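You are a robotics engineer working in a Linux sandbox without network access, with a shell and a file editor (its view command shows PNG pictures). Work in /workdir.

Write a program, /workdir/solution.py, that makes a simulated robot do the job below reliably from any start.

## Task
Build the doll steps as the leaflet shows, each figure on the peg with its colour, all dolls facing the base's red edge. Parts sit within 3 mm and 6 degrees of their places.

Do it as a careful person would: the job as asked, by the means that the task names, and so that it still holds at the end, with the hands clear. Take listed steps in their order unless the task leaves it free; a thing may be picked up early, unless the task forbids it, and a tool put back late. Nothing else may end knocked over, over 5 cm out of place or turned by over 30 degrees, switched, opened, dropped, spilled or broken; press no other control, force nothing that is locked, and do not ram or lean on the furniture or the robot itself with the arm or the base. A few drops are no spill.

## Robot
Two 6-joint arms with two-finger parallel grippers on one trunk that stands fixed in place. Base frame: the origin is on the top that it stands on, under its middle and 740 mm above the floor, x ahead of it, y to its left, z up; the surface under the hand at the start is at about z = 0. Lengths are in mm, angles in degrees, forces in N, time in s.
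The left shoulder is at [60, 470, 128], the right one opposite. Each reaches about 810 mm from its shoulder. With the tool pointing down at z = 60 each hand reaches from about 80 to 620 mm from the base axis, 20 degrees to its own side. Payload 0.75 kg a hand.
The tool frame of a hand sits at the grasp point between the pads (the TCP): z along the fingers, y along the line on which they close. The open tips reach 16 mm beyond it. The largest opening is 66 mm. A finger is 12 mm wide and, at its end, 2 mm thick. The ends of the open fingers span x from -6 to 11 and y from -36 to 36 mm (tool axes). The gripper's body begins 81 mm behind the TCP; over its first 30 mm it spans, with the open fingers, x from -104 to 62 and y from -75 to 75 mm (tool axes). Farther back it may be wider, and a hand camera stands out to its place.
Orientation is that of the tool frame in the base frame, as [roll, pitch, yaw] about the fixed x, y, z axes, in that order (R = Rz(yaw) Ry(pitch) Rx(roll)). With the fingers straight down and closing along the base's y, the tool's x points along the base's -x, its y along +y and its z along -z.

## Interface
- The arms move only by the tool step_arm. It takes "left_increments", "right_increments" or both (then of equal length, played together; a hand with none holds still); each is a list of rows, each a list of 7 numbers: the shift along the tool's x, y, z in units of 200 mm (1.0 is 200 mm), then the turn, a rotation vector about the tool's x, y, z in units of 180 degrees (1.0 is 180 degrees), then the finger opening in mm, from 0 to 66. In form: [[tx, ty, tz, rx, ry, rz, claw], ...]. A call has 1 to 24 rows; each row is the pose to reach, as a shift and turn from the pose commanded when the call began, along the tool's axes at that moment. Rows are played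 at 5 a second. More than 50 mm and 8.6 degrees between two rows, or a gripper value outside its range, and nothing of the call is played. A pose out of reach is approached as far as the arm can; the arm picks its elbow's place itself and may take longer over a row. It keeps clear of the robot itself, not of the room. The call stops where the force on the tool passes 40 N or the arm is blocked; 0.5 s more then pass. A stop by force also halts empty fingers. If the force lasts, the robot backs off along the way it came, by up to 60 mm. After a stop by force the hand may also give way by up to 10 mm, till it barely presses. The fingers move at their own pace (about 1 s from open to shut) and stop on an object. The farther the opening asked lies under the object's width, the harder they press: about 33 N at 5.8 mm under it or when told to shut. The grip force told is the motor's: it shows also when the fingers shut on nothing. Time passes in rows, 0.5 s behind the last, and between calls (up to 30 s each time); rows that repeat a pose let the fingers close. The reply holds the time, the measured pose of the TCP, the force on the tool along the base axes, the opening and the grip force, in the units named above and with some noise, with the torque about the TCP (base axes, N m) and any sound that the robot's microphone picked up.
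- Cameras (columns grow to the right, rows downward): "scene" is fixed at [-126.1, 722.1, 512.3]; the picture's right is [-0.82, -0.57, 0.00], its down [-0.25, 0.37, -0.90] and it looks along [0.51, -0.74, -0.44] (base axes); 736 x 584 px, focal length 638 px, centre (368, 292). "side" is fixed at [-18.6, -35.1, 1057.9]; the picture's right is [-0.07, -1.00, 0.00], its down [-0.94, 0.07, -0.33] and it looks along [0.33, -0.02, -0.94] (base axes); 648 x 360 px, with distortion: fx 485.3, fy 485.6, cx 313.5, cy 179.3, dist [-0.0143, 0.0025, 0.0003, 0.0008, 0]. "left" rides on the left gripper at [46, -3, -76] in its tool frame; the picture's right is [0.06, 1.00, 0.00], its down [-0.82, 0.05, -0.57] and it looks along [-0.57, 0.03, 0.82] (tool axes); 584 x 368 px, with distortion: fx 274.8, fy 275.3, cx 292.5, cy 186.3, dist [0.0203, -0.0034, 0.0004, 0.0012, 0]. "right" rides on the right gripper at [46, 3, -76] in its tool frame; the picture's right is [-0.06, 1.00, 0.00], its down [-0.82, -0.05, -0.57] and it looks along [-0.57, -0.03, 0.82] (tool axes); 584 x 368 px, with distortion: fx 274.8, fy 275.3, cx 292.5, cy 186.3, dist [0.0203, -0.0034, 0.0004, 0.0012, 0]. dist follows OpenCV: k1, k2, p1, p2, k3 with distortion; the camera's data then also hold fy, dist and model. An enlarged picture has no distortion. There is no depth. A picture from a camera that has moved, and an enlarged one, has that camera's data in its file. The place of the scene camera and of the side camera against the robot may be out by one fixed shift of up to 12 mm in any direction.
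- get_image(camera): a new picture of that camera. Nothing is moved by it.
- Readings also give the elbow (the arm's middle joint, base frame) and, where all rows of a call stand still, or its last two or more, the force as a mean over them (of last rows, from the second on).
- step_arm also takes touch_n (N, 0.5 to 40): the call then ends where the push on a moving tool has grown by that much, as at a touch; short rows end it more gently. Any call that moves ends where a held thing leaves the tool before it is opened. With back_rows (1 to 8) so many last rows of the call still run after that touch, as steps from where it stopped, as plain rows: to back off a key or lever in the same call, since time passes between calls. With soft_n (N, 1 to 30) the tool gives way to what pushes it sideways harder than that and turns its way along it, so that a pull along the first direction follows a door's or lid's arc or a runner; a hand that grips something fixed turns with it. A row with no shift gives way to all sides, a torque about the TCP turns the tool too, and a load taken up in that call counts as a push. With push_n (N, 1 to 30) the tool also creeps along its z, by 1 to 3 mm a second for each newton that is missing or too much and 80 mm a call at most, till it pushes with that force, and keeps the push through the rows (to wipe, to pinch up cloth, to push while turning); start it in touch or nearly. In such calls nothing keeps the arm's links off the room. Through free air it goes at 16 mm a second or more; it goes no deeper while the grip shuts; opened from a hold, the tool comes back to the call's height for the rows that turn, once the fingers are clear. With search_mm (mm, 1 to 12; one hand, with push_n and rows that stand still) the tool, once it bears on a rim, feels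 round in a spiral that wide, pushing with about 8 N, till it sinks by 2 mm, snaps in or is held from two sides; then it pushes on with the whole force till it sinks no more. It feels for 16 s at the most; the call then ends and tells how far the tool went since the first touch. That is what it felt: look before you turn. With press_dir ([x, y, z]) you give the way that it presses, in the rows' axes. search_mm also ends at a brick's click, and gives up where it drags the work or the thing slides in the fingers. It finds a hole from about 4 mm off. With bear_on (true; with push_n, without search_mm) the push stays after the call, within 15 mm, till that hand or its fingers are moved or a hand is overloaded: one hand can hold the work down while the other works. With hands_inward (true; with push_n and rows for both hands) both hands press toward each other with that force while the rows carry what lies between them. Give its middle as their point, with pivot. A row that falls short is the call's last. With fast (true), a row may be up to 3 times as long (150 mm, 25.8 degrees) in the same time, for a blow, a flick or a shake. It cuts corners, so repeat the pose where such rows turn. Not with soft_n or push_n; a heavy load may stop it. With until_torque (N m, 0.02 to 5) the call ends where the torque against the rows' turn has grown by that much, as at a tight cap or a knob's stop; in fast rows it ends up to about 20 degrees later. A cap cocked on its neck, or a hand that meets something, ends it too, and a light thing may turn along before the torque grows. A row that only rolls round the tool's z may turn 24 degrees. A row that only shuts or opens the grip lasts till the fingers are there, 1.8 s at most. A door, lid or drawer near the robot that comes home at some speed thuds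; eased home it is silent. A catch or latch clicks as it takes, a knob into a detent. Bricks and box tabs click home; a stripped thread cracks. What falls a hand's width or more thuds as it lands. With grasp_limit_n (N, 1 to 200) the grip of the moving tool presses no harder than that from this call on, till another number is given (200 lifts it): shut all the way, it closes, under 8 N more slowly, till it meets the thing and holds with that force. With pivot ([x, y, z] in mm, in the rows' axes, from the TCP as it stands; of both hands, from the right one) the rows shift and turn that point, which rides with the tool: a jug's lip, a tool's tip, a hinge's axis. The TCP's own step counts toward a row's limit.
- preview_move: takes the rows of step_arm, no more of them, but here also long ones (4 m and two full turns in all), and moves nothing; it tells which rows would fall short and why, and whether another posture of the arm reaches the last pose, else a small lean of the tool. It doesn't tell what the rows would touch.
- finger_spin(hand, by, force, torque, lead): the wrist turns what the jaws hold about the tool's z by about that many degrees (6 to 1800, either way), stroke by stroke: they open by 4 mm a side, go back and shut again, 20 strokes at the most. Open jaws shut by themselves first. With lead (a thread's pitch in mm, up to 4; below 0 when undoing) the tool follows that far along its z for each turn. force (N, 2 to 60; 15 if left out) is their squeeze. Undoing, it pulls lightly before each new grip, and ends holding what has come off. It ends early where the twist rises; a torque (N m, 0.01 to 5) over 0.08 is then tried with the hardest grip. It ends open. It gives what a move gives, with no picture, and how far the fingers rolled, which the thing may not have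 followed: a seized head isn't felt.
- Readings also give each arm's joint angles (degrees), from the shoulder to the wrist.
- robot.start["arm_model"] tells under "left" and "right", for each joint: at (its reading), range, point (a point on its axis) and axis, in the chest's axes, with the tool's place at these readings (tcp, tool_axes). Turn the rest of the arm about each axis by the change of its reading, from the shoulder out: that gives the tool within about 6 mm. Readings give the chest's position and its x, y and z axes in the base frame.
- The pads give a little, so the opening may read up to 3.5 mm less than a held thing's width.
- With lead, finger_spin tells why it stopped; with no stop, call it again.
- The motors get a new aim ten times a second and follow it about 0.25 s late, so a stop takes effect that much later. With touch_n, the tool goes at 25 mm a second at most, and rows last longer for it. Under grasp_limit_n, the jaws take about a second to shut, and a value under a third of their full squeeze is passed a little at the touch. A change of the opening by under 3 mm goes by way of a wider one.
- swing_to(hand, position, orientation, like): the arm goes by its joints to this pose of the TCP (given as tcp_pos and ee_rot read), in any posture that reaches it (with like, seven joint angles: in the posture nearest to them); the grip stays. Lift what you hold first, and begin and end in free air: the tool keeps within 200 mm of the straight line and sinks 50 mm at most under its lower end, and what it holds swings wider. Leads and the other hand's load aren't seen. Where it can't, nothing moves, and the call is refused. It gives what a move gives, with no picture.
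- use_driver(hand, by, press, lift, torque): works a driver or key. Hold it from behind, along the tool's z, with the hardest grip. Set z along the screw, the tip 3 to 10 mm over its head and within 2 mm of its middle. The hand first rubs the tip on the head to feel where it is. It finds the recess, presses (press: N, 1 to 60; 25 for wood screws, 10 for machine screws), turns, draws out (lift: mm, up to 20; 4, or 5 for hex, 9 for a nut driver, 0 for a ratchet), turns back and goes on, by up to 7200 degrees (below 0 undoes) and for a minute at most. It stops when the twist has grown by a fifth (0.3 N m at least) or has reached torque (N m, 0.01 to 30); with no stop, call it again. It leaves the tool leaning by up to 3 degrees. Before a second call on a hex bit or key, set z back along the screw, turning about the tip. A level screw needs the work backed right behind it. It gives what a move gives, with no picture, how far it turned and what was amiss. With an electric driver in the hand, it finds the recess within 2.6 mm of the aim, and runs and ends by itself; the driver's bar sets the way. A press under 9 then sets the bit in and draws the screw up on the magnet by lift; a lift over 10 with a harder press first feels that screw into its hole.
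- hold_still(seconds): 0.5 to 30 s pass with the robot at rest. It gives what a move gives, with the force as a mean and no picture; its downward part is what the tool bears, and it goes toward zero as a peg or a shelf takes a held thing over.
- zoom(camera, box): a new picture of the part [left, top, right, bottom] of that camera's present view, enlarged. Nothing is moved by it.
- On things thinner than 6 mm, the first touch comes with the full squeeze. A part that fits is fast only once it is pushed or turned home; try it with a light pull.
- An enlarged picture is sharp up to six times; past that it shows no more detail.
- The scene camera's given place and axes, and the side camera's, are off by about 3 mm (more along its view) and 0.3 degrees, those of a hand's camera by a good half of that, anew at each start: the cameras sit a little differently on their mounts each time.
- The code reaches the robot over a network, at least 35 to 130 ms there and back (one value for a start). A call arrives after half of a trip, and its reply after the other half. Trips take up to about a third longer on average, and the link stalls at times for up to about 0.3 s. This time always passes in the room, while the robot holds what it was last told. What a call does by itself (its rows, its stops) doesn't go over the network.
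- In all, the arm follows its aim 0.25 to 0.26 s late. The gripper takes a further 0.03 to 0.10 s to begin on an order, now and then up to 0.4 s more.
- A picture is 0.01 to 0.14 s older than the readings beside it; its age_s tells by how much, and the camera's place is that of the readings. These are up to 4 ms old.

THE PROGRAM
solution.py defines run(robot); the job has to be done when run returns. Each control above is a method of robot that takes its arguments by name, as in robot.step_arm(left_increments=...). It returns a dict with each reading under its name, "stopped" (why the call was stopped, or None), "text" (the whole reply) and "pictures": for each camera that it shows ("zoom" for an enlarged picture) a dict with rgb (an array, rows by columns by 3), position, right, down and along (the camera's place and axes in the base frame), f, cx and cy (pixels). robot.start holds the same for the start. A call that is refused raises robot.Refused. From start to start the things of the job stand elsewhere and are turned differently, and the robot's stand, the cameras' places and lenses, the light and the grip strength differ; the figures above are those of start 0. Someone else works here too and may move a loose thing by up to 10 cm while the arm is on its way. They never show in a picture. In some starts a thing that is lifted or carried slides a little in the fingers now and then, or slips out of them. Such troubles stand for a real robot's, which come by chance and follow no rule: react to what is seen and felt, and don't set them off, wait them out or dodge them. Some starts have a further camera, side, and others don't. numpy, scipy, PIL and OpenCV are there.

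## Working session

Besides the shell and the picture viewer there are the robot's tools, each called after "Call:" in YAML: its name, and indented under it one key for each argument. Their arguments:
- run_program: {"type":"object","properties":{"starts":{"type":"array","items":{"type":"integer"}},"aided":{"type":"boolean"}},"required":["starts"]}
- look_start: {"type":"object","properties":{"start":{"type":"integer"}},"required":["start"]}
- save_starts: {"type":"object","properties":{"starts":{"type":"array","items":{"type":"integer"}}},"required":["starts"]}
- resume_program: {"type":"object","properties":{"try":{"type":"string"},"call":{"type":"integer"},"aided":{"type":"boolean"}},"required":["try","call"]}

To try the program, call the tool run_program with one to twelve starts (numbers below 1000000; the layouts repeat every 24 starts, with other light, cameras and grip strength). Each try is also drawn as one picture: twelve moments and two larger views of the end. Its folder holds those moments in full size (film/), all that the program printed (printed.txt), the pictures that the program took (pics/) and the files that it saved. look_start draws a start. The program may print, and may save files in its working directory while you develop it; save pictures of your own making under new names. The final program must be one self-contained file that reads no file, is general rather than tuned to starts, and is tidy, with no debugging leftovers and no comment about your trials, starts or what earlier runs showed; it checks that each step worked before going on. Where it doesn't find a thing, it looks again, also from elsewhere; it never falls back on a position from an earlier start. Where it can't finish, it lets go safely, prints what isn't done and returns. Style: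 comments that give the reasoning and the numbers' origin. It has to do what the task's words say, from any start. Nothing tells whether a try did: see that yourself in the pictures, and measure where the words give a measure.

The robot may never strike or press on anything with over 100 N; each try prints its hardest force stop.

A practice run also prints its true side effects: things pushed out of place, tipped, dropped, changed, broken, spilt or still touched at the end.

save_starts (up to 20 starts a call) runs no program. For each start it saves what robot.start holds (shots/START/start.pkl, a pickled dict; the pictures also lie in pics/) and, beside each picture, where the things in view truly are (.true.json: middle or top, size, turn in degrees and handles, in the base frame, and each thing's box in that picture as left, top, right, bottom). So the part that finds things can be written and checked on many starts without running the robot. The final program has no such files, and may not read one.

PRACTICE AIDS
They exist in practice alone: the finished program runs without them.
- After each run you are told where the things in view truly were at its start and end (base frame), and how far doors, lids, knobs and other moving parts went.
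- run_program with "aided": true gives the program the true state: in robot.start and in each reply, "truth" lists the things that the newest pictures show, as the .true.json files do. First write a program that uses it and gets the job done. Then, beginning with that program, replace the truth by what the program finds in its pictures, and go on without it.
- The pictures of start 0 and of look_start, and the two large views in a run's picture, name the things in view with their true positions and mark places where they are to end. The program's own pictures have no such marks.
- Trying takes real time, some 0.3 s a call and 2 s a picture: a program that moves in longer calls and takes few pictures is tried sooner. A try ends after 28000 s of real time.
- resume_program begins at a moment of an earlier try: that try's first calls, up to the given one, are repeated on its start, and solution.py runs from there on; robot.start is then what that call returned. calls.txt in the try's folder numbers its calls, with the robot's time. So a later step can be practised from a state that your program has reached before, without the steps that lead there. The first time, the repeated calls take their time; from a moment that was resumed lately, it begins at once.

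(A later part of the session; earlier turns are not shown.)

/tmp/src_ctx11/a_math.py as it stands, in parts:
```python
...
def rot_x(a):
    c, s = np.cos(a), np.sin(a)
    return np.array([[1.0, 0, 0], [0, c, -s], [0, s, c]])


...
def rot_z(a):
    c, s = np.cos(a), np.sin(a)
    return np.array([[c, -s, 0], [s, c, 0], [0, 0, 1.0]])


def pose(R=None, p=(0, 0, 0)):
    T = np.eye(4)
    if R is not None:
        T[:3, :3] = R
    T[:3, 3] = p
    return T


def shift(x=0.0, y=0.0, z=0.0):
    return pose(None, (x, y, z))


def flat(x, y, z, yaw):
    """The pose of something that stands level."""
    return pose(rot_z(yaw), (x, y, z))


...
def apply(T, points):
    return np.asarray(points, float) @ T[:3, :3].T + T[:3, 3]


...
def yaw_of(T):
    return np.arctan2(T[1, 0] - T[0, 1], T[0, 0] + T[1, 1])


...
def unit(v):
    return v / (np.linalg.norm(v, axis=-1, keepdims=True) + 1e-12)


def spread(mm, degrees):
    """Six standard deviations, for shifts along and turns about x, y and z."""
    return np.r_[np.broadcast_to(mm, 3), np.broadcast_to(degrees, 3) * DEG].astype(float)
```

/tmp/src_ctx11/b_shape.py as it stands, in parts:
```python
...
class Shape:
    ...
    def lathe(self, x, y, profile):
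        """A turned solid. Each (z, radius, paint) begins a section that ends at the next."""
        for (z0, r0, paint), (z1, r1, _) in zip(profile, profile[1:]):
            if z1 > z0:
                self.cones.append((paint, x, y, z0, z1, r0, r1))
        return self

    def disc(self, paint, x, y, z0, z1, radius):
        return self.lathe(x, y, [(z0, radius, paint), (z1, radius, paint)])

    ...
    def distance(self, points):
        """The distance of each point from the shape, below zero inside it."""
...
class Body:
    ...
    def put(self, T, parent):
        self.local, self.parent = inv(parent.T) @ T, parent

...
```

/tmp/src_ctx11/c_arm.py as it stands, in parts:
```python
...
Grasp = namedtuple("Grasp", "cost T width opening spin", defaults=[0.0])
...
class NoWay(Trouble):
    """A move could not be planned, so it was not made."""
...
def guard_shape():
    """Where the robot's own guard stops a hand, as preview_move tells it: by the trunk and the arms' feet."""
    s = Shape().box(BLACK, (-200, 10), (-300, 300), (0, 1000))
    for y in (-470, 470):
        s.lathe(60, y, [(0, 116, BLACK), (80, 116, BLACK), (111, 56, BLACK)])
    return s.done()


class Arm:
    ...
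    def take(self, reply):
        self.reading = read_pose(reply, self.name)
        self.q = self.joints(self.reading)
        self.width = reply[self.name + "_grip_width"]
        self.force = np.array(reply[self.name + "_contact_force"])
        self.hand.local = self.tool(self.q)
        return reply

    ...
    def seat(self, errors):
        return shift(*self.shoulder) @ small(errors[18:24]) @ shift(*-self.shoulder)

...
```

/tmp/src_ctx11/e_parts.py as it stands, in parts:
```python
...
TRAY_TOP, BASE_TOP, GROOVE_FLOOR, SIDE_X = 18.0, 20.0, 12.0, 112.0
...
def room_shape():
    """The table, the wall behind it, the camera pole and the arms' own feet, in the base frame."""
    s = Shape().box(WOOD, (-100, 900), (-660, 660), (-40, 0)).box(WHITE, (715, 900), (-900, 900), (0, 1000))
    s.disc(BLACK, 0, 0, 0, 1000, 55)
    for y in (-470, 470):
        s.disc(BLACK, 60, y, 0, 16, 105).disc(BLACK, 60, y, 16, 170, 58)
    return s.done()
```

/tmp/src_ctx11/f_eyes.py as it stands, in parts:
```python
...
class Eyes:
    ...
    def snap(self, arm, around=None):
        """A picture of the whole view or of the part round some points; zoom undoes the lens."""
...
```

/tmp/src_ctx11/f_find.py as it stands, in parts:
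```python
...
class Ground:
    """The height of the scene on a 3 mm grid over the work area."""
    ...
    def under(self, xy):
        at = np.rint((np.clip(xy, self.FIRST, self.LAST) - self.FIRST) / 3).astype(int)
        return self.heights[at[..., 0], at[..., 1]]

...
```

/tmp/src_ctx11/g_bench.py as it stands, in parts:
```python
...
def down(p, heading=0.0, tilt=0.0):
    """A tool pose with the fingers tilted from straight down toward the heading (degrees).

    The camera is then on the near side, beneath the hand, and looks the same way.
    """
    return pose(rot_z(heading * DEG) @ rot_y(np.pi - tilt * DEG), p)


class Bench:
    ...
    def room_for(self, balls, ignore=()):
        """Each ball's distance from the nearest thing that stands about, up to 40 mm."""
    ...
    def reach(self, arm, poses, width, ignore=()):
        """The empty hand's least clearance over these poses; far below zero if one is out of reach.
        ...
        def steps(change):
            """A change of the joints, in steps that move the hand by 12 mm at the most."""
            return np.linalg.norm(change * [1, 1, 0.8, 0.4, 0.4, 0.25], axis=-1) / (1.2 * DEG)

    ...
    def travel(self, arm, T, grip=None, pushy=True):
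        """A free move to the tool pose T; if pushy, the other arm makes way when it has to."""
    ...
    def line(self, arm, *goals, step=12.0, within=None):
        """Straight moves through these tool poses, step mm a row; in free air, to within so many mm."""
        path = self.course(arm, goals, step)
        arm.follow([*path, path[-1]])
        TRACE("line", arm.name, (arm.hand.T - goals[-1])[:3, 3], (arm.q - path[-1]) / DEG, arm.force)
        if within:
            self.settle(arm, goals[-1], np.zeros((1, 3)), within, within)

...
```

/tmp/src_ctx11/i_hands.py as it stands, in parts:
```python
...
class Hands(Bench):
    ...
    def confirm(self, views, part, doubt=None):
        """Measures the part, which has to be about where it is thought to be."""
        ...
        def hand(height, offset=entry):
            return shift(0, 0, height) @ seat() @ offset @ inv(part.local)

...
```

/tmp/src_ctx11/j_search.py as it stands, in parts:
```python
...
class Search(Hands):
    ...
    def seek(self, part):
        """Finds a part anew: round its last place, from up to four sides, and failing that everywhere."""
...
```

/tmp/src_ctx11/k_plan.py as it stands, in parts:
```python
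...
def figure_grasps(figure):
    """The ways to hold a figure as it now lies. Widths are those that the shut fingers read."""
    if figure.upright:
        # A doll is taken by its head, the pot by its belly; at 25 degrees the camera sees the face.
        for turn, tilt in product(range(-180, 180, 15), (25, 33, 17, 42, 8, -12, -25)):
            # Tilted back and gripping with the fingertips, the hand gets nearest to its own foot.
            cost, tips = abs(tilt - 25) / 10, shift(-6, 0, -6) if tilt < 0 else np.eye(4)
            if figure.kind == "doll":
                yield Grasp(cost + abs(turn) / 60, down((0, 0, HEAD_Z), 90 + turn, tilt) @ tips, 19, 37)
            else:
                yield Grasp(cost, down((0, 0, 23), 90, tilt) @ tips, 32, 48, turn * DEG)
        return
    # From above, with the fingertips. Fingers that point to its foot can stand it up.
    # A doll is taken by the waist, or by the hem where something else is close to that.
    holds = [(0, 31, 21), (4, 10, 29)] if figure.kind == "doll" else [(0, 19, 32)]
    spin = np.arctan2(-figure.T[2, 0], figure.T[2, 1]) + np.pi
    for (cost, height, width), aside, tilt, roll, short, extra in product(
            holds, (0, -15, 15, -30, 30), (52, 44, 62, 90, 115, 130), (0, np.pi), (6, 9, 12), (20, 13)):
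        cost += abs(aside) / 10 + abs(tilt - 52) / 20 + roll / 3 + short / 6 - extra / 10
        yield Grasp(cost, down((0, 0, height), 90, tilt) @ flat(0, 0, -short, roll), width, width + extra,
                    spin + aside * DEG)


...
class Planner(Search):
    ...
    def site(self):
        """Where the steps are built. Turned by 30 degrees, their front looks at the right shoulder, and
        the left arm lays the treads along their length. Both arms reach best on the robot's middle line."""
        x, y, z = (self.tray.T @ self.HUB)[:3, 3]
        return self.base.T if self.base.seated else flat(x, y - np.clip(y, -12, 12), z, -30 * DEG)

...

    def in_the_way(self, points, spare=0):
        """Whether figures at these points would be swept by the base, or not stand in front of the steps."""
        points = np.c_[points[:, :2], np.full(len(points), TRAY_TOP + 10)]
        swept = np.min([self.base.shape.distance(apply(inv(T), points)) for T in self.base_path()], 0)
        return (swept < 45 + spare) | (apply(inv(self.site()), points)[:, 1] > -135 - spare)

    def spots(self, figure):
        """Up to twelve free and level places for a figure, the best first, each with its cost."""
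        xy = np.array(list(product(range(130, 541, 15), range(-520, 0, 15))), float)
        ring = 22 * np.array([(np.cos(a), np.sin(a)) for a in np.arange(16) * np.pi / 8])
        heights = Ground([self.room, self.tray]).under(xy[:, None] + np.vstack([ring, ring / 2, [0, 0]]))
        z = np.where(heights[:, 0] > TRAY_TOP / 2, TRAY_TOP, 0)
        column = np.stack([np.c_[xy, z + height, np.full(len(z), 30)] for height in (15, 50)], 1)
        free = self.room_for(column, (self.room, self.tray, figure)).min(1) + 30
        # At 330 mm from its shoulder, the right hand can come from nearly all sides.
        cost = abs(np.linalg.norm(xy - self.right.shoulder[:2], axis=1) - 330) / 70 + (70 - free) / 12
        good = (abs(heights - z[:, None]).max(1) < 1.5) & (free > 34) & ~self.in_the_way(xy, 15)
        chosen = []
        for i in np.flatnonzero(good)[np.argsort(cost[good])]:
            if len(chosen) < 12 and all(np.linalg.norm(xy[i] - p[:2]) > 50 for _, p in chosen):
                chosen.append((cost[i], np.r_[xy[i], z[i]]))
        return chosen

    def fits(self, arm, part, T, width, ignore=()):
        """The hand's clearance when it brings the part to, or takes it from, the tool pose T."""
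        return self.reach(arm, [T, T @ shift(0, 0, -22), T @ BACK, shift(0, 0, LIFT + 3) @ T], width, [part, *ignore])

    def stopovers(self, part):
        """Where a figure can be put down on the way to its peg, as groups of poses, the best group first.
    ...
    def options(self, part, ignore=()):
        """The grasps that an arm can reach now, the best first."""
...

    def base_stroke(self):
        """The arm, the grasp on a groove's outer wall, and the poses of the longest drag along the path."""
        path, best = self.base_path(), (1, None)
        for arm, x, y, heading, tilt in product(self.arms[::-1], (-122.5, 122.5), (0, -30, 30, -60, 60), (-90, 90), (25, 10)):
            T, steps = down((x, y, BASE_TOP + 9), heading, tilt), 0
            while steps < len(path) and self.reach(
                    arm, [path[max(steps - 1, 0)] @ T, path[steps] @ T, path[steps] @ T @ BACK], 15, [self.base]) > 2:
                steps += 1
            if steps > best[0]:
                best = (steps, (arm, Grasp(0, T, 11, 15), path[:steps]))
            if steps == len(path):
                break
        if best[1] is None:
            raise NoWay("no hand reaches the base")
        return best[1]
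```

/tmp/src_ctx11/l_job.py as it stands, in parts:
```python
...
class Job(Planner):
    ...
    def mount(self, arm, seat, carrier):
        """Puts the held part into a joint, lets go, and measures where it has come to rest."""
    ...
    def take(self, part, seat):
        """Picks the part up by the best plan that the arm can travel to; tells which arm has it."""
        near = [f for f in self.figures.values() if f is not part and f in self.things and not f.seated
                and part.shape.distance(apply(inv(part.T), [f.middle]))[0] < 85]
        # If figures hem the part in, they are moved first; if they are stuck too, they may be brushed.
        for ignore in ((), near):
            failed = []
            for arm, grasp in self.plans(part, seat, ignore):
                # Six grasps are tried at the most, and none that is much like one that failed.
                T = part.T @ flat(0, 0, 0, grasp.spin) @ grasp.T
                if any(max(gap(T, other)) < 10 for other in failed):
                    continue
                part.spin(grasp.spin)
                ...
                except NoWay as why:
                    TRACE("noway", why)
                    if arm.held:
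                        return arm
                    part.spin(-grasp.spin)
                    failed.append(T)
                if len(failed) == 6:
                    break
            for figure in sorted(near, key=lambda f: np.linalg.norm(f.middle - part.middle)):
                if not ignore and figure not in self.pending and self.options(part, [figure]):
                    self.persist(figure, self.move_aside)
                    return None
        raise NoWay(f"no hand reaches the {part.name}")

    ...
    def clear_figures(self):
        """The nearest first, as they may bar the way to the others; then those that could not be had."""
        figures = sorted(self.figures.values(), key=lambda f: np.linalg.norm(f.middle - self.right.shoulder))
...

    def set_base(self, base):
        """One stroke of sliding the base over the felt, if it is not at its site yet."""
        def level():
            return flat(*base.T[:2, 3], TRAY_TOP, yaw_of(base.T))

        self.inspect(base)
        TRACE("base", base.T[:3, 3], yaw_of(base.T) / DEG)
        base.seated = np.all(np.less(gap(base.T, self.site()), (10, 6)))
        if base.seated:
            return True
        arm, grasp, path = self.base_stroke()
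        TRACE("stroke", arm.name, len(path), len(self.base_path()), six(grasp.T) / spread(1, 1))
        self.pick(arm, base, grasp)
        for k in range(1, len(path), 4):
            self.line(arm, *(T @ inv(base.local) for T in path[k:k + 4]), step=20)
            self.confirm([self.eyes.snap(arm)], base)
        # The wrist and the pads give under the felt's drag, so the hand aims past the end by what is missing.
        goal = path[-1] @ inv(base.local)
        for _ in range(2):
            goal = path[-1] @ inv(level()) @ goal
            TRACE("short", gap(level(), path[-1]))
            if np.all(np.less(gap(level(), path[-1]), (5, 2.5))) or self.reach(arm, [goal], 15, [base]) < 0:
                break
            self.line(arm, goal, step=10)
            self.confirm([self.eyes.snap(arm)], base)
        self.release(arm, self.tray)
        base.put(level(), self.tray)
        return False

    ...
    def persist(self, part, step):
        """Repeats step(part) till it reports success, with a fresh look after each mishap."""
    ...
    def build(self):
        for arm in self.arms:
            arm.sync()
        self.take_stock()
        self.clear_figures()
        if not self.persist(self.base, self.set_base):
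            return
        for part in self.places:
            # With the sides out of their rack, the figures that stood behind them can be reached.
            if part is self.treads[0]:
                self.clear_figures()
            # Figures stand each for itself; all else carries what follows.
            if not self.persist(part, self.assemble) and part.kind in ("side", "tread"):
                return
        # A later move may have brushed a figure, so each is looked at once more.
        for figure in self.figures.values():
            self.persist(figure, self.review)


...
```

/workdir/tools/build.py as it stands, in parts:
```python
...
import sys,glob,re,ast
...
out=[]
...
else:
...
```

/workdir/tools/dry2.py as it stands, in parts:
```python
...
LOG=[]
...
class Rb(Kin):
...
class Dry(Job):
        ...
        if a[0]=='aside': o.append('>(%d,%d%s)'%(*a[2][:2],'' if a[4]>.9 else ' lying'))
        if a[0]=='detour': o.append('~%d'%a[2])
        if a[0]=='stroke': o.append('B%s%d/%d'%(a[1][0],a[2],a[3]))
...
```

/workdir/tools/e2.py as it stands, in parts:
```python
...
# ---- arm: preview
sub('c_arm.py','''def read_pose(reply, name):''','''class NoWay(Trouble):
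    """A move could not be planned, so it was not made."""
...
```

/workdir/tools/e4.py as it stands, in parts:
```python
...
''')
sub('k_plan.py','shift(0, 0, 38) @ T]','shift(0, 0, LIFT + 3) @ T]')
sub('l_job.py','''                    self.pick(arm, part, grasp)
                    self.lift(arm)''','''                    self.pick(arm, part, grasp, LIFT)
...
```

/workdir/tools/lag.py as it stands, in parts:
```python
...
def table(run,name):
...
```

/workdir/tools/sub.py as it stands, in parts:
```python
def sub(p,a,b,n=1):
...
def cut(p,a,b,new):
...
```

```bash
cd /workdir/tools; python3 - <<'E'
from sub import *
sub('c_arm.py','''        s.lathe(60, y, [(0, 116, BLACK), (80, 116, BLACK), (111, 56, BLACK)])
''','''        s.disc(BLACK, 66, y, 0, 85, 109).disc(BLACK, 66, y, 85, 113, 63)
''')
sub('e_parts.py','''s.disc(BLACK, 60, y, 0, 16, 105).disc(BLACK, 60, y, 16, 170, 58)''','''s.lathe(60, y, [(0, 105, BLACK), (16, 105, BLACK), (16, 67, BLACK), (80, 67, BLACK), (80, 58, BLACK),
                        (170, 58, BLACK)])''')
sub('k_plan.py','''    def in_the_way(self, points, spare=0):
        """Whether figures at these points would be swept by the base, or not stand in front of the steps."""
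''','''    def by_the_foot(self, points):
        """Whether figures at these points are so near the right arm's foot that the guard may bar the hand."""
        return np.linalg.norm((points - self.right.shoulder)[..., :2], axis=-1) < 160

    def in_the_way(self, points, spare=0):
        """Whether figures at these points would be swept by the base, or not stand handy in front of the steps."""
''')
sub('k_plan.py','''(apply(inv(self.site()), points)[:, 1] > -135 - spare)
''','''(apply(inv(self.site()), points)[:, 1] > -135 - spare) | self.by_the_foot(points)
''')
sub('k_plan.py','''    def base_stroke(self):''','''    def sweep(self, arm, figure):
        """A held side's pose behind a figure, and the level push that takes the figure off the arm's foot.

        The side's lower edge runs 5 mm above the tray, where it still catches a figure that lies on the table.
        """
        side, middle = arm.held, figure.middle
        out, found = (middle - arm.shoulder) * [1, 1, 0], []
        level = Ground([self.room, self.tray]).under(middle[:2])
        for turn, length in product(range(-90, 91, 15), (140, 110, 80, 50)):
            way = rot_z(turn * DEG) @ unit(out)
            # The figure must not be jammed against anything, such as the tray's rim.
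            track = [(*(middle + s * way)[:2], 16 + (level > 17) * level, 15) for s in range(20, length + 30, 10)]
            if self.room_for(np.array(track), [self.room, figure, side]).min() < 0:
                continue
            behind = middle - way * (np.max((middle - apply(figure.T, figure.shape.points)) @ way) + 10)
            short = max(210 - np.linalg.norm(out + length * way), 0)
            for at, flip in product((0, -55, 55, -70, 70, -76, 76), (0, np.pi)):
                start = flat(*behind[:2], TRAY_TOP + 5, np.arctan2(way[1], way[0]) + flip) @ shift(0, at, 0)
                found.append((short / 20 + length / 100 + abs(turn) / 60 + (at / 55) ** 4, start, length * way))
        for _, start, push in sorted(found, key=lambda f: f[0]):
            poses = [shift(0, 0, 70) @ start, *(shift(*s * push) @ start for s in np.linspace(0, 1, 8))]
            if self.reach(arm, [T @ inv(side.local) for T in poses], arm.width, [side, figure]) > 4:
                edges = np.vstack([apply(T, side.shape.points[::5]) for T in poses])
                if self.room_for(np.c_[edges, np.zeros(len(edges))], [side, figure]).min() > 4:
                    return start, push
        raise NoWay(f"there is no room to push the {figure.name} out")

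    def base_stroke(self):''')
sub('l_job.py','''    def set_base(self, base):''','''    def rake(self, side, figure):
        """Takes a side out of its groove, pushes the figure along with it, and puts it back."""
        arm = self.take(side, self.seat(side))
        if arm is None:
            return False
        with suppress(NoWay):
            start, push = self.sweep(arm, figure)
            TRACE("sweep", figure.name, figure.middle, start[:3, 3], yaw_of(start) / DEG, push)
            self.travel(arm, shift(0, 0, 70) @ start @ inv(side.local))
            self.confirm([self.eyes.snap(arm)], side)
            T = start @ inv(side.local)
            self.line(arm, shift(0, 0, 66) @ T, within=1.5)
            self.line(arm, T, shift(*push) @ T, step=5)
            figure.put(shift(*push) @ figure.T, self.tray)
            self.line(arm, shift(*0.9 * push) @ T, shift(0, 0, 70) @ shift(*0.9 * push) @ T, step=8)
        self.mount(arm, lambda: self.seat(side), self.base)
        return True

    def rake_figures(self):
        """The robot keeps its hand off its own foot, so a figure that is still there is pushed out with a side."""
        for figure in list(self.figures.values()) * 3:
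            if figure in self.things and self.by_the_foot(figure.middle):
                self.persist(self.sides[1], lambda side: self.rake(side, figure))
                with suppress(Trouble):
                    self.seek(figure)
                self.persist(figure, self.clear)

    def set_base(self, base):''')
cut('l_job.py','''        if not self.persist(self.base, self.set_base):''','''            # Figures stand each''','''        if not (self.persist(self.base, self.set_base) and all(self.persist(s, self.assemble) for s in self.sides)):
            return
        # With the sides out of their rack, the figures that stood behind them can be reached.
        self.clear_figures()
        self.rake_figures()
        for part in self.places:
''')
sub('/workdir/tools/dry2.py'[9:],"        if a[0]=='detour'","        if a[0]=='sweep': o.append('SWEEP %s %s %s %.0f %s'%a[1:])\n        if a[0]=='detour'")
E
sed -n '/^class Ground/,/^def best/p' ../src/f_find.py; (timeout 280 python3 dry2.py 20 7 > /tmp/d1.txt 2>&1 &) ; timeout 280 python3 dry2.py 17 0; sleep 20; cat /tmp/d1.txt
```

```text
class Ground:
    """The height of the scene on a 3 mm grid over the work area."""
    FIRST, LAST = np.array([40.0, -640]), np.array([700.0, 600])

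    def __init__(self, scene):
        x, y = np.meshgrid(*(np.arange(a, b + 3, 3) for a, b in zip(self.FIRST, self.LAST)), indexing="ij")
        eye = np.array([0, 0, 1e6])
        rays = unit(np.c_[x.ravel(), y.ravel(), 0 * x.ravel()] - eye)
        far, paint, _ = cast(scene, eye, rays)
        heights = np.clip(eye[2] + far * rays[:, 2], 0, 400).reshape(x.shape)
        # A figure sinks over a peg.
        self.heights = np.where(paint.reshape(x.shape) == PEG, minimum_filter(heights, 5), heights)

    def under(self, xy):
        at = np.rint((np.clip(xy, self.FIRST, self.LAST) - self.FIRST) / 3).astype(int)
        return self.heights[at[..., 0], at[..., 1]]

    def rest(self, shape, R, xy):
        """Where the shape's origin is when, so turned, it rests with its centre over xy."""
        points = shape.balls[:, :3] - shape.centre
        points = points[::len(points) // 150 + 1] @ R.transpose(0, 2, 1)
        # Drawn in a little, so that a part does not seem to rest on what is merely beside it.
        z = np.max(self.under(xy[:, None] + 0.7 * points[..., :2]) - points[..., 2], 1)
        return np.c_[xy, z] - R @ shape.centre


def best_poses(shape, rests, evidence, ground, near=None, count=12):
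Trying again, as no hand reaches the red doll.
Trying again, as no hand reaches the red doll.
Trying again, as no hand reaches the red doll.
Trying again, as no hand reaches the red doll.
17 41s rows 3053 missing [] !no hand reaches the red doll !no hand reaches the red doll pot0.0>(280,-220) whi0.8>(385,-520) yel2.2>(265,-310) Br16/16 fir0.0 sec0.0 !no hand reaches the red doll !no hand reaches the red doll sec0.0 SWEEP red doll [ 156.  -439.    51.5] [ 188.61 -388.14   23.  ] -57 [ 43.45 -67.17   0.  ] ~22 red0.0>(235,-145) greL0.5 yelL0.0 redL0.0 arcL0.0 bla0.0 pot0.0 red0.8 ~22 ora0.0 ~11 ~22 gre0.0 ~11 pur0.0 ~22 ~22 whi0.0 pin0.0 blu-0.5>(235,-190) blu0.0 ~22 yel0.0 ~22
0 96s rows 3389 missing [] red5.2>(385,-520) yel0.0>(355,-325) ora2.0>(250,-205) Br16/16 fir0.0 ~22 sec0.0 greL0.5 ~22 ~22 yelL0.0 redL0.0 arcL0.0 bla0.0 pot2.7>(368,-229 lying) pot-0.5>(368,-229 lying) pot-0.5>(501,-492 lying) pot0.0>(334,-206 lying) pot0.9>(463,-302 lying) pot1.0>(295,-520) pot0.0 red0.0 ~22 ora0.0 ~11 ~22 gre0.0 ~22>(385,-520) ~22 gre0.0 ~11 pur0.0 ~22 ~22 whi0.0 pin0.0 blu0.0 ~22 yel0.0 ~11 ~22
Trying again, as no hand reaches the red doll.
Trying again, as no hand reaches the red doll.
Trying again, as no hand reaches the red doll.
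Trying again, as no hand reaches the red doll.
Trying again, as no hand reaches the red doll.
Trying again, as no hand reaches the red doll.
Trying again, as no hand reaches the red doll.
Trying again, as no hand reaches the red doll.
Trying again, as no hand reaches the red doll.
Trying again, as no hand reaches the red doll.
Trying again, as no hand reaches the red doll.
Trying again, as no hand reaches the red doll.
Trying again, as no hand reaches the red doll.
Trying again, as no hand reaches the red doll.
20 49s rows 3024 missing ['red doll'] !no hand reaches the red doll !no hand reaches the red doll bla1.8>(385,-520) ora2.2>(280,-235) whi0.0>(130,-145) Bl40/40 ~22 fir0.0 ~22 sec0.0 !no hand reaches the red doll !no hand reaches the red doll sec0.0 ~11 !no hand reaches the red doll !no hand reaches the red doll sec0.0 ~11 !no hand reaches the red doll !no hand reaches the red doll sec0.0 ~11 !no hand reaches the red doll !no hand reaches the red doll greL0.5 yelL0.0 redL0.0 arcL0.0 bla0.0 pot0.0 !no hand reaches the red doll !no hand reaches the red doll ora0.0 gre0.2 pur0.2 ~22 whi0.0 pin0.0 blu0.0 ~22 yel0.0>(340,-295) yel0.0 ~22 !no hand reaches the red doll !no hand reaches the red doll
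Trying again, as no hand reaches the pot.
Trying again, as no hand reaches the pot.
Trying again, as no hand reaches the pot.
Trying again, as no hand reaches the pot.
7 52s rows 2905 missing [] !no hand reaches the pot !no hand reaches the pot whi0.2>(265,-220) pur0.8>(325,-325) Br15/15 fir0.0 ~22 sec0.0 !no hand reaches the pot !no hand reaches the pot sec0.0 SWEEP pot [ 203. -451.   30.] [ 183.35 -392.97   23.  ] 173 [ 79.33 -10.35   0.  ] ~11 ~22 greL0.5 yelL0.0 redL0.0 arcL0.0 bla0.0 pot0.0 red1.9>(436,-493 lying) red-0.5>(415,-520) red0.0 ~22 ora0.0 ~22 gre0.5 ~22 pur0.0 ~22 whi0.0 pin1.1 ~22 blu0.0 ~22 yel0.0 ~22
```

```bash
cd /workdir/tools; cat > rk1.py <<'E'
from dry2 import *
class Halt(BaseException): pass
class D2(Dry):
    def sweep(s,arm,figure):
        side,middle=arm.held,figure.middle;out=(middle-arm.shoulder)*[1,1,0]
        print(arm.name,[(b.name,b.middle.round()) for b in s.figures.values()])
        for turn in range(-90,91,15):
            way=rot_z(turn*DEG)@unit(out)
            tr=s.room_for(np.array([(*(middle+k*way)[:2],16,15) for k in range(20,170,10)]),[s.room,figure,side])
            behind=middle-way*(np.max((middle-apply(figure.T,figure.shape.points))@way)+10);o=[]
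            for at,flip in product((-70,70,-76,76),(0,np.pi)):
                start=flat(*behind[:2],TRAY_TOP+5,np.arctan2(way[1],way[0])+flip)@shift(0,at,0)
                poses=[shift(0,0,70)@start,*(shift(*k*way*80)@start for k in np.linspace(0,1,8))]
                edges=np.vstack([apply(T,side.shape.points[::5]) for T in poses])
                e=s.room_for(np.c_[edges,np.zeros(len(edges))],[side,figure]).min()
                if e>-3: o.append('%d/%d: %.0f %.0f'%(at,flip,s.reach(arm,[T@inv(side.local) for T in poses],arm.width,[side,figure]),e))
            print(turn,tr.round().astype(int),o)
        raise Halt
n=int(sys.argv[1]);j=D2(Rb(n));j.n=n
try: j.build()
except Halt: pass
E
python3 rk1.py 20 | grep -v Trying
```

```text
right [('blue doll', array([ 374., -307.,   48.])), ('purple doll', array([ 143., -286.,   30.])), ('pink doll', array([ 385., -434.,   48.])), ('orange doll', array([ 280., -235.,   48.])), ('yellow doll', array([ 149., -240.,   12.])), ('pot', array([ 222., -374.,   48.])), ('green doll', array([ 289., -360.,   48.])), ('white doll', array([ 130., -145.,   30.])), ('red doll', array([ 137., -424.,   50.])), ('black doll', array([ 385., -520.,   34.]))]
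-90 [36 32 30 30 32 36 40 40 40 40 40 40 40 40 40] ['-70/3: -100 -2']
-75 [32 25 20 17 16 19 25 31 38 40 40 40 40 40 40] ['76/0: -6 -3']
-60 [29 20 12  5  1  3  8 13 18 23 28 33 38 40 40] ['-70/3: -100 -2', '70/0: -5 -2', '-76/3: -100 -1', '76/0: -6 -1']
-45 [ 27  17   8  -2 -12 -14 -12  -9  -7  -4  -1   1   4   6   9] []
-30 [ 26  16   6  -4 -14 -16 -16 -16 -16 -16 -16 -16 -16 -16 -16] []
-15 [ 27  17   8  -2 -12 -16 -16 -16 -16 -16 -16 -16 -16 -16 -16] []
0 [ 29  20  12   3  -6 -14 -16 -16 -16 -16 -16 -16 -16 -16 -16] []
15 [ 32  25  18  11   4  -3 -10 -16 -16 -16 -16 -16 -16 -16 -16] []
30 [ 36  31  26  21  17  12   7   2  -3  -8 -13 -16 -16 -16 -16] []
45 [40 39 36 34 31 28 26 23 16  9  3  0 -1  3  5] ['-76/0: -100 -1', '76/3: -1 -1']
60 [ 40  40  40  40  40  39  29  19  10   0  -9 -16 -16 -14  -9] ['70/3: -5 -2', '76/3: -6 -2']
75 [40 40 40 40 40 40 38 30 24 19 16 14 15 18 16] ['-70/0: -100 -3', '76/3: -6 -3']
90 [40 40 40 40 40 40 40 40 40 40 40 40 40 40 40] ['-70/0: -100 -2']
```

```bash
cd /workdir/tools; python3 - <<'E'
from sub import *
cut('k_plan.py','''            for at, flip in product((0, -55''','''        for _, start, push in sorted''','''            # The side's end reaches past the figure's middle. Its other end may be raised, over the neighbours.
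            for past, pitch, end in product((60, 26, 12, 6, 2), (0, 15, 30, 45), (-1, 1)):
                high = past * np.tan(pitch * DEG)
                start = (flat(*behind[:2], TRAY_TOP + 5, np.arctan2(way[1], way[0]) + np.pi * (end * turn < 0))
                         @ shift(0, end * past, 0) @ pose(rot_x(-end * pitch * DEG)) @ shift(0, -end * 81, 0))
                if TRAY_TOP + high < middle[2] + 10:
                    found.append((short / 20 + length / 100 + abs(turn) / 60 + high / 8 + 6 / past, start, length * way))
''')
sub('l_job.py','''                self.persist(self.sides[1], lambda side''','''                for other in self.neighbours(figure, 125):
                    self.persist(other, self.move_aside)
                self.persist(self.sides[1], lambda side''')
cut('l_job.py','''        near = [f for f in self.figures.values() if f is not part''','''        # If figures hem''','''        near = self.neighbours(part, 85)
''')
sub('l_job.py','''            for figure in sorted(near, key=lambda f: np.linalg.norm(f.middle - part.middle)):''','''            for figure in near:''')
sub('k_plan.py','''    def spots(self, figure):''','''    def neighbours(self, part, within):
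        """The loose figures within so many mm of the part, the nearest first."""
        loose = [f for f in self.figures.values() if f is not part and f in self.things and not f.seated]
        away = {f: part.shape.distance(apply(inv(part.T), [f.middle]))[0] for f in loose}
        return sorted((f for f in loose if away[f] < within), key=away.get)

    def spots(self, figure):''')
E
(timeout 280 python3 dry2.py 20 7 > /tmp/d1.txt 2>&1 &) ; timeout 280 python3 dry2.py 17 | grep -v Trying; sleep 70; grep -v Trying /tmp/d1.txt
```

```text
17 44s rows 3063 missing [] !no hand reaches the red doll !no hand reaches the red doll pot0.0>(280,-220) whi0.8>(385,-520) yel2.2>(265,-310) Br16/16 fir0.0 sec0.0 !no hand reaches the red doll !no hand reaches the red doll sec0.0 SWEEP red doll [ 156.  -439.    51.5] [ 147.28 -360.42   23.  ] -12 [ 78.22 -16.77   0.  ] ~22 greL0.5 yelL0.0 redL0.0 arcL0.0 bla0.0 pot0.0 red0.2>(355,-325) red0.8 ~22 ora0.0 ~11 ~22 gre0.0 ~11 pur0.0 ~22 ~22 whi0.0 pin0.0 blu-0.5>(235,-190) blu0.0 ~22 yel0.0 ~22
20 46s rows 3033 missing [] !no hand reaches the red doll !no hand reaches the red doll bla1.8>(385,-520) ora2.2>(280,-235) whi0.0>(130,-145) Bl40/40 ~22 fir0.0 ~22 sec0.0 !no hand reaches the red doll !no hand reaches the red doll pot0.0>(220,-175) pur0.2>(445,-370) sec0.0 SWEEP red doll [ 137.  -424.    50.5] [ 151.7  -346.32   23.  ] -29 [ 69.87 -38.97   0.  ] ~11 red1.2>(460,-475) greL0.5 yelL0.0 redL0.0 arcL0.0 bla0.0 pot0.0 red0.0 ~22 ora0.0 ~11 ~22 gre0.2 pur0.0 ~22 whi0.0 pin0.0 blu0.0 ~22 yel0.0>(340,-295) yel0.0 ~22
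7 52s rows 2914 missing [] !no hand reaches the pot !no hand reaches the pot whi0.2>(265,-220) pur0.8>(325,-325) Br15/15 fir0.0 ~22 sec0.0 !no hand reaches the pot !no hand reaches the pot red1.9>(446,-507 lying) sec0.0 SWEEP pot [ 203. -451.   30.] [ 183.35 -392.97   23.  ] 173 [ 79.33 -10.35   0.  ] ~11 ~22 greL0.5 yelL0.0 redL0.0 arcL0.0 bla0.0 pot0.0 red-0.5>(415,-520) red0.0 ~22 ora0.0 ~22 gre0.5 ~22 pur0.0 ~22 whi0.0 pin1.1 ~22 blu0.0 ~22 yel0.0 ~22
```

```bash
cd /workdir/tools; python3 - <<'E'
from sub import *
sub('k_plan.py','''            if self.room_for(np.array(track), [self.room, figure, side]).min() < 0:
                continue
''','''            room = self.room_for(np.array(track), [self.room, figure, side]).min()
''')
sub('k_plan.py','''            short = max(210 - np.linalg.norm(out + length * way), 0)
''','''            cost = max(210 - np.linalg.norm(out + length * way), 0) / 20 + length / 100 + 5 / (abs(room) + 1)
''')
sub('k_plan.py','''                if TRAY_TOP + high < middle[2] + 10:
                    found.append((short / 20 + length / 100 + abs(turn) / 60 + high / 8 + 6 / past, start, length * way))
''','''                if room > 0 and TRAY_TOP + high < middle[2] + 10:
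                    found.append((cost + abs(turn) / 60 + high / 8 + 6 / past, start, length * way))
''')
E
cat > rk2.py <<'E'
from dry2 import *
class Halt(BaseException): pass
class D2(Dry):
    def plans(s,part,seat,ignore=()):
        if part.name==sys.argv[2]:
            o=s.options(part,ignore);G=s.stopovers(part)
            print(part.middle,part.T[:3,2],len(o),[len(g) for g in G],[p[:2] for _,p in s.spots(part)])
            for arm,g in o[:3]:
                print('  ',arm.name,six(g.T)/spread(1,1),g.cost,[max([s.fits(arm,part,T@g.T,g.width+12) for T in gr],default=None) for gr in G[:2]])
        return Dry.plans(s,part,seat,ignore)
    def put_aside(s,arm):
        p=arm.held;g=arm.grasp
        if p.name==sys.argv[2]: print('  held',six(g.T)/spread(1,1),g.opening,[max([s.fits(arm,p,T@g.T,g.opening) for T in gr],default=None) for gr in s.stopovers(p)[:2]])
        k=len(LOG);Dry.put_aside(s,arm)
        if p.name==sys.argv[2]: print('  ',[(a[2][:2],round(a[4],1)) for a in LOG[k:] if a[0]=='aside'])
    def check(s,p):
        if p.name=='red doll': raise Halt
        return Dry.check(s,p)
n=int(sys.argv[1]);j=D2(Rb(n));j.n=n
try: j.build()
except Halt: pass
E
(timeout 280 python3 dry2.py 20 > /tmp/d1.txt 2>&1 &) ; python3 rk2.py 0 pot | cut -c1-420; grep -v Trying /tmp/d1.txt
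```

```text
[ 124.   -231.     16.48] [-0.74  0.62 -0.24] 27 [89, 55, 0, 144] [array([ 340., -235.]), array([ 445., -325.]), array([ 475., -505.]), array([ 400., -385.]), array([ 295., -520.]), array([ 235., -130.]), array([ 250., -370.]), array([ 160., -280.]), array([ 475., -280.]), array([ 415., -280.]), array([ 415., -460.]), array([ 250., -490.])]
   right [ -0.    -8.16  15.2  -50.54  50.54  79.33] 2.6500000000000004 [np.float64(-61.142970309339205), -100.0]
   right [ -0.   -10.88  13.93 -50.54  50.54  79.33] 3.1500000000000004 [np.float64(-61.70816279773172), -100.0]
   right [ -0.   -10.88  13.93 -50.54  50.54  79.33] 3.8500000000000005 [np.float64(-61.70816279773172), -100.0]
  held [ -0.    -8.16  15.2  -50.54  50.54  79.33] 44 [np.float64(-61.14297030933915), -100.0]
   [(array([ 368.67, -229.95]), np.float64(-0.2))]
[ 340.   -235.     34.48] [-0.96 -0.17 -0.24] 123 [89, 55, 0, 144] [array([ 340., -235.]), array([ 445., -325.]), array([ 475., -505.]), array([ 400., -385.]), array([ 295., -520.]), array([ 235., -130.]), array([ 250., -370.]), array([ 160., -280.]), array([ 475., -280.]), array([ 415., -280.]), array([ 415., -460.]), array([ 250., -490.])]
   right [ -0.    -5.3   21.82 -89.35  89.35  53.68] -0.5 [np.float64(-1.9559958666443222), np.float64(-1.9559958666442867)]
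   right [ -0.    -7.95  23.23 -89.35  89.35  53.68] 0.0 [np.float64(-0.5475811782865989), np.float64(-0.5475811782867268)]
   right [ -0.   -10.6   24.63 -89.35  89.35  53.68] 0.5 [np.float64(0.8608335100710178), np.float64(0.8608335100708899)]
  held [  0.    -5.3   21.82 -89.35  89.35  53.68] 44 [np.float64(-1.9559958666447983), np.float64(-1.9559958666449333)]
   [(array([ 368.67, -229.95]), np.float64(-0.2))]
[ 340.   -235.     34.48] [-0.96 -0.17 -0.24] 123 [89, 55, 0, 144] [array([ 340., -235.]), array([ 445., -325.]), array([ 475., -505.]), array([ 400., -385.]), array([ 295., -520.]), array([ 235., -130.]), array([ 250., -370.]), array([ 160., -280.]), array([ 475., -280.]), array([ 415., -280.]), array([ 415., -460.]), array([ 250., -490.])]
   right [ -0.    -5.3   21.82 -89.35  89.35  53.68] -0.5 [np.float64(-1.9559958666443222), np.float64(-1.9559958666442867)]
   right [ -0.    -7.95  23.23 -89.35  89.35  53.68] 0.0 [np.float64(-0.5475811782865989), np.float64(-0.5475811782867268)]
   right [ -0.   -10.6   24.63 -89.35  89.35  53.68] 0.5 [np.float64(0.8608335100710178), np.float64(0.8608335100708899)]
  held [ -0.    -5.3   21.82 -89.35  89.35  53.68] 44 [np.float64(-1.9559958666443578), np.float64(-1.9559958666445638)]
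   [(array([ 368.67, -229.95]), np.float64(-0.2))]
[ 340.   -235.     34.48] [-0.96 -0.17 -0.24] 123 [89, 55, 0, 144] [array([ 340., -235.]), array([ 445., -325.]), array([ 475., -505.]), array([ 400., -385.]), array([ 295., -520.]), array([ 235., -130.]), array([ 250., -370.]), array([ 160., -280.]), array([ 475., -280.]), array([ 415., -280.]), array([ 415., -460.]), array([ 250., -490.])]
   right [ -0.    -5.3   21.82 -89.35  89.35  53.68] -0.5 [np.float64(-1.9559958666443222), np.float64(-1.9559958666442867)]
   right [ -0.    -7.95  23.23 -89.35  89.35  53.68] 0.0 [np.float64(-0.5475811782865989), np.float64(-0.5475811782867268)]
   right [ -0.   -10.6   24.63 -89.35  89.35  53.68] 0.5 [np.float64(0.8608335100710178), np.float64(0.8608335100708899)]
  held [ -0.    -5.3   21.82 -89.35  89.35  53.68] 44 [np.float64(-1.9559958666445354), np.float64(-1.9559958666447415)]
   [(array([ 368.67, -229.95]), np.float64(-0.2))]
[ 340.   -235.     34.48] [-0.96 -0.17 -0.24] 123 [89, 55, 0, 144] [array([ 340., -235.]), array([ 445., -325.]), array([ 475., -505.]), array([ 400., -385.]), array([ 295., -520.]), array([ 235., -130.]), array([ 250., -370.]), array([ 160., -280.]), array([ 475., -280.]), array([ 415., -280.]), array([ 415., -460.]), array([ 250., -490.])]
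   right [ -0.    -5.3   21.82 -89.35  89.35  53.68] -0.5 [np.float64(-1.9559958666443222), np.float64(-1.9559958666442867)]
   right [ -0.    -7.95  23.23 -89.35  89.35  53.68] 0.0 [np.float64(-0.5475811782865989), np.float64(-0.5475811782867268)]
   right [ -0.   -10.6   24.63 -89.35  89.35  53.68] 0.5 [np.float64(0.8608335100710178), np.float64(0.8608335100708899)]
  held [ -0.    -5.3   21.82 -89.35  89.35  53.68] 44 [np.float64(-1.9559958666445354), np.float64(-1.9559958666446136)]
   [(array([ 420.93, -364.77]), np.float64(-0.2))]
[ 400.   -385.     34.48] [-0.7  -0.67 -0.24] 106 [89, 55, 0, 144] [array([ 340., -235.]), array([ 445., -325.]), array([ 475., -505.]), array([ 400., -385.]), array([ 295., -520.]), array([ 235., -130.]), array([ 250., -370.]), array([ 160., -280.]), array([ 475., -280.]), array([ 415., -280.]), array([ 415., -460.]), array([ 250., -490.])]
   right [ -0.    -5.3   21.82 -89.35  89.35  53.68] -0.5 [np.float64(-1.9559958666443222), np.float64(-1.9559958666442867)]
   right [ -0.    -7.95  23.23 -89.35  89.35  53.68] 0.0 [np.float64(-0.5475811782865989), np.float64(-0.5475811782867268)]
   right [ -0.    -5.3   21.82 -89.35  89.35  53.68] 0.19999999999999996 [np.float64(-1.9559958666443222), np.float64(-1.9559958666442867)]
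  held [ -0.    -4.73  22.69 -96.18  96.18  46.91] 44 [np.float64(5.962791430878159), np.float64(3.156683226854618)]
   [(array([ 445., -325.]), np.float64(1.0))]
[ 445. -325.   48.] [0. 0. 1.] 136 [89, 55, 0, 0] [array([ 340., -235.]), array([ 445., -325.]), array([ 475., -505.]), array([ 400., -385.]), array([ 295., -520.]), array([ 235., -130.]), array([ 250., -370.]), array([ 160., -280.]), array([ 475., -280.]), array([ 415., -280.]), array([ 415., -460.]), array([ 250., -490.])]
   right [   0.      0.     23.   -113.44  113.44   25.15] 0.0 [np.float64(4.977590994043123), np.float64(4.498710859977868)]
   right [   0.      0.     23.   -113.44  113.44   25.15] 0.0 [np.float64(4.977590994043123), np.float64(4.498710859977868)]
   right [   0.      0.     23.   -113.44  113.44   25.15] 0.0 [np.float64(4.977590994043123), np.float64(4.498710859977868)]
20 43s rows 3002 missing [] !no hand reaches the red doll !no hand reaches the red doll bla1.8>(385,-520) ora2.2>(280,-235) whi0.0>(130,-145) Bl40/40 ~22 fir0.0 ~22 sec0.0 !no hand reaches the red doll !no hand reaches the red doll pot0.0>(220,-175) pur0.2>(445,-370) sec0.0 SWEEP red doll [ 137.  -424.    50.5] [ 212.37 -447.88   23.  ] -89 [-0.74 49.99  0.  ] ~11 ~22 red3.7>(460,-475) greL0.5 ~22 yelL0.0 redL0.0 arcL0.0 bla0.0 pot0.0 red0.0 ~22 ora0.0 gre0.2 pur0.0 ~22 whi0.0 pin0.0 blu0.0 ~22 yel0.0>(340,-295) yel0.0 ~22
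```

```bash
cd /workdir/tools; python3 - <<'E'
from sub import *
cut('k_plan.py','''    # From above, with the fingertips.''','''        yield Grasp(cost, down((0, 0, height)''','''    # From above, with the fingertips. Fingers that point to its foot can stand it up: at the best tilt, the
    # hand's housing clears the ground while the figure lies, and the camera does when it stands.
    # A doll is taken by the waist, or by the hem where something else is close to that.
    best, holds = (52, [(0, 31, 21), (4, 10, 29)]) if figure.kind == "doll" else (57, [(0, 19, 32)])
    spin = np.arctan2(-figure.T[2, 0], figure.T[2, 1]) + np.pi
    for (cost, height, width), aside, tilt, roll, short, extra in product(
            holds, (0, -15, 15, -30, 30), (best, best - 8, best + 10, 90, 115, 130), (0, np.pi), (6, 9, 12), (20, 13)):
        cost += abs(aside) / 10 + abs(tilt - best) / 20 + roll / 3 + short / 6 - extra / 10
''')
E
(timeout 570 python3 dry2.py 0 1 2 3 4 5 6 8 9 10 11 > /tmp/d1.txt 2>&1 &) ; timeout 570 python3 dry2.py 12 13 14 15 16 18 19 21 22 23 > /tmp/d2.txt 2>&1; sleep 15; cat /tmp/d1.txt /tmp/d2.txt | grep -v Trying | sed 's/ ~22//g; s/ ~11//g; s/ [a-z]\{3\}L\?0\.[0-9] / /g; s/ [a-z]\{3\}L\?0\.[0-9] / /g' | cut -c1-420
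```

```text
0 46s rows 2840 missing [] red5.2>(385,-520) yel0.0>(355,-325) ora2.0>(250,-205) Br16/16 yelL0.0 pot2.4>(259,-114 lying) pot-0.5>(445,-325) gre0.0>(385,-520) pin0.0 yel0.0
1 34s rows 2708 missing [] pot0.0>(385,-520) bla0.0>(280,-235) whi0.0>(430,-415) red1.2>(430,-325) yel1.1>(475,-490) Br16/16 yelL0.0 pot0.0 ora0.0>(235,-190) whi0.0 yel0.0
2 52s rows 2851 missing [] yel0.0>(385,-415) whi1.8>(385,-520) bluL1.1>(220,-175) Br16/16 yelL0.0 bla0.5>(295,-235) red1.1 whi0.0 pin1.9>(369,-293 lying) pin-0.5>(340,-295) yel0.0
3 32s rows 2601 missing [] pur0.0>(355,-325) ora0.5>(355,-520) bla1.8>(310,-400) Br16/16 yelL0.0 pot0.0 pur0.0 blu-0.5>(340,-295) yel0.0
4 49s rows 3019 missing [] yel0.0>(235,-190) whi0.9>(440,-460 lying) blu2.5>(310,-265) ora0.9>(364,-387 lying) red0.8>(130,-175) Br16/16 yelL0.0 bla0.8>(325,-520) bla1.1 red1.1 ora-0.5>(130,-175) whi-0.5>(385,-415) yel0.0
5 27s rows 2462 missing [] yel1.1>(265,-220) pur1.5>(400,-520) Bl42/42 yelL0.0 pot0.0 pur0.0 yel0.0
6 31s rows 2478 missing [] yel0.5>(385,-520) !no hand reaches the black doll !no hand reaches the black doll red0.0>(340,-325) Br28/28 bla1.0>(220,-160) arcL0.0 ora0.0 pin0.0 yel0.0
8 53s rows 2842 missing [] gre1.9>(276,-192 lying) ora0.2>(385,-520) yel2.0>(385,-430) pur0.0>(265,-280) Br16/16 yelL0.0 pot0.0 gre-0.5>(385,-520) pin0.2 blu0.5>(340,-295) yel0.0
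9 50s rows 2635 missing [] pin0.2>(385,-520) bla0.0>(355,-325) ora1.2>(280,-220) Br25/25 yelL0.0 pot0.0 pur0.2 yel1.9>(353,-268 lying) yel-0.5>(235,-190) yel0.0
12 42s rows 2911 missing [] pin0.2>(400,-520) yel0.8>(265,-235) blu1.2>(385,-340) bla1.2>(130,-205) red0.2>(310,-520) Br29/29 yelL0.0 pot0.0 pur3.2>(453,-396 lying) pur-0.5>(205,-175) blu0.0 yel0.0
13 34s rows 2782 missing [] bla1.0>(265,-265) red0.0>(130,-175) pot0.0>(400,-460) yel1.8>(460,-520) Br29/29 yelL0.0 pot0.0 pur0.2 blu-0.5>(235,-190) yel0.0
14 33s rows 2486 missing [] pur0.8>(370,-355) red0.8>(385,-520) Br15/15 yelL0.0 pot0.8 pur0.0 yel0.0>(235,-190) yel0.0
15 34s rows 2613 missing [] red0.2>(265,-220) whi1.2>(355,-310) ora1.5>(160,-235) blu2.5>(310,-520) Br15/15 yelL0.0 pot0.0 pur0.0 yel0.0>(235,-190) yel0.0
16 46s rows 2863 missing [] gre1.7>(385,-520) pot2.3>(404,-421 lying) pur0.0>(130,-85) ora1.5>(280,-325) whi1.2>(460,-475) Br17/17 yelL0.0 pot1.5>(385,-415) gre0.0 pin0.0>(385,-415) yel0.0
18 37s rows 2616 missing [] yel5.0>(385,-415) pur0.0>(385,-520) blu0.0>(430,-340) pot0.0>(295,-400) Br34/34 yelL0.0 pot0.0 pur0.0 yel0.0
19 28s rows 2393 missing [] pot0.0>(385,-520) pin0.0>(355,-310) Br9/9 yelL0.0 pot0.0 pur0.0 yel0.0
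21 45s rows 2676 missing [] gre2.0>(385,-520) red2.7>(220,-190) blu0.2>(130,-205) Bl38/38 yelL0.0 pot0.0 ora2.9>(353,-268 lying) ora-0.5>(340,-295) whi-1.0>(340,-295) yel0.0
22 53s rows 2892 missing [] gre0.5>(370,-355) pur0.2>(385,-520) yel2.8>(250,-205) Br16/16 yelL0.0 pot-0.5>(428,-415 lying) pot-1.0>(130,-145) gre0.0 blu0.0 yel0.0
23 46s rows 2711 missing [] ora0.0>(385,-520) whi4.4>(338,-433 lying) red0.0>(265,-220) pur2.2>(340,-355) Br35/35 yelL0.0 pot0.0 pur0.0 whi-0.5>(340,-295) yel0.0
```

```bash
cd /workdir; python3 tools/build.py dev; rm -rf /tmp/src_run021; cp -r src /tmp/src_run021; df -h /workdir | tail -1
```

```text
2506 lines; long: 7
/dev/vda        252G  9.5G   72G  12% /
```

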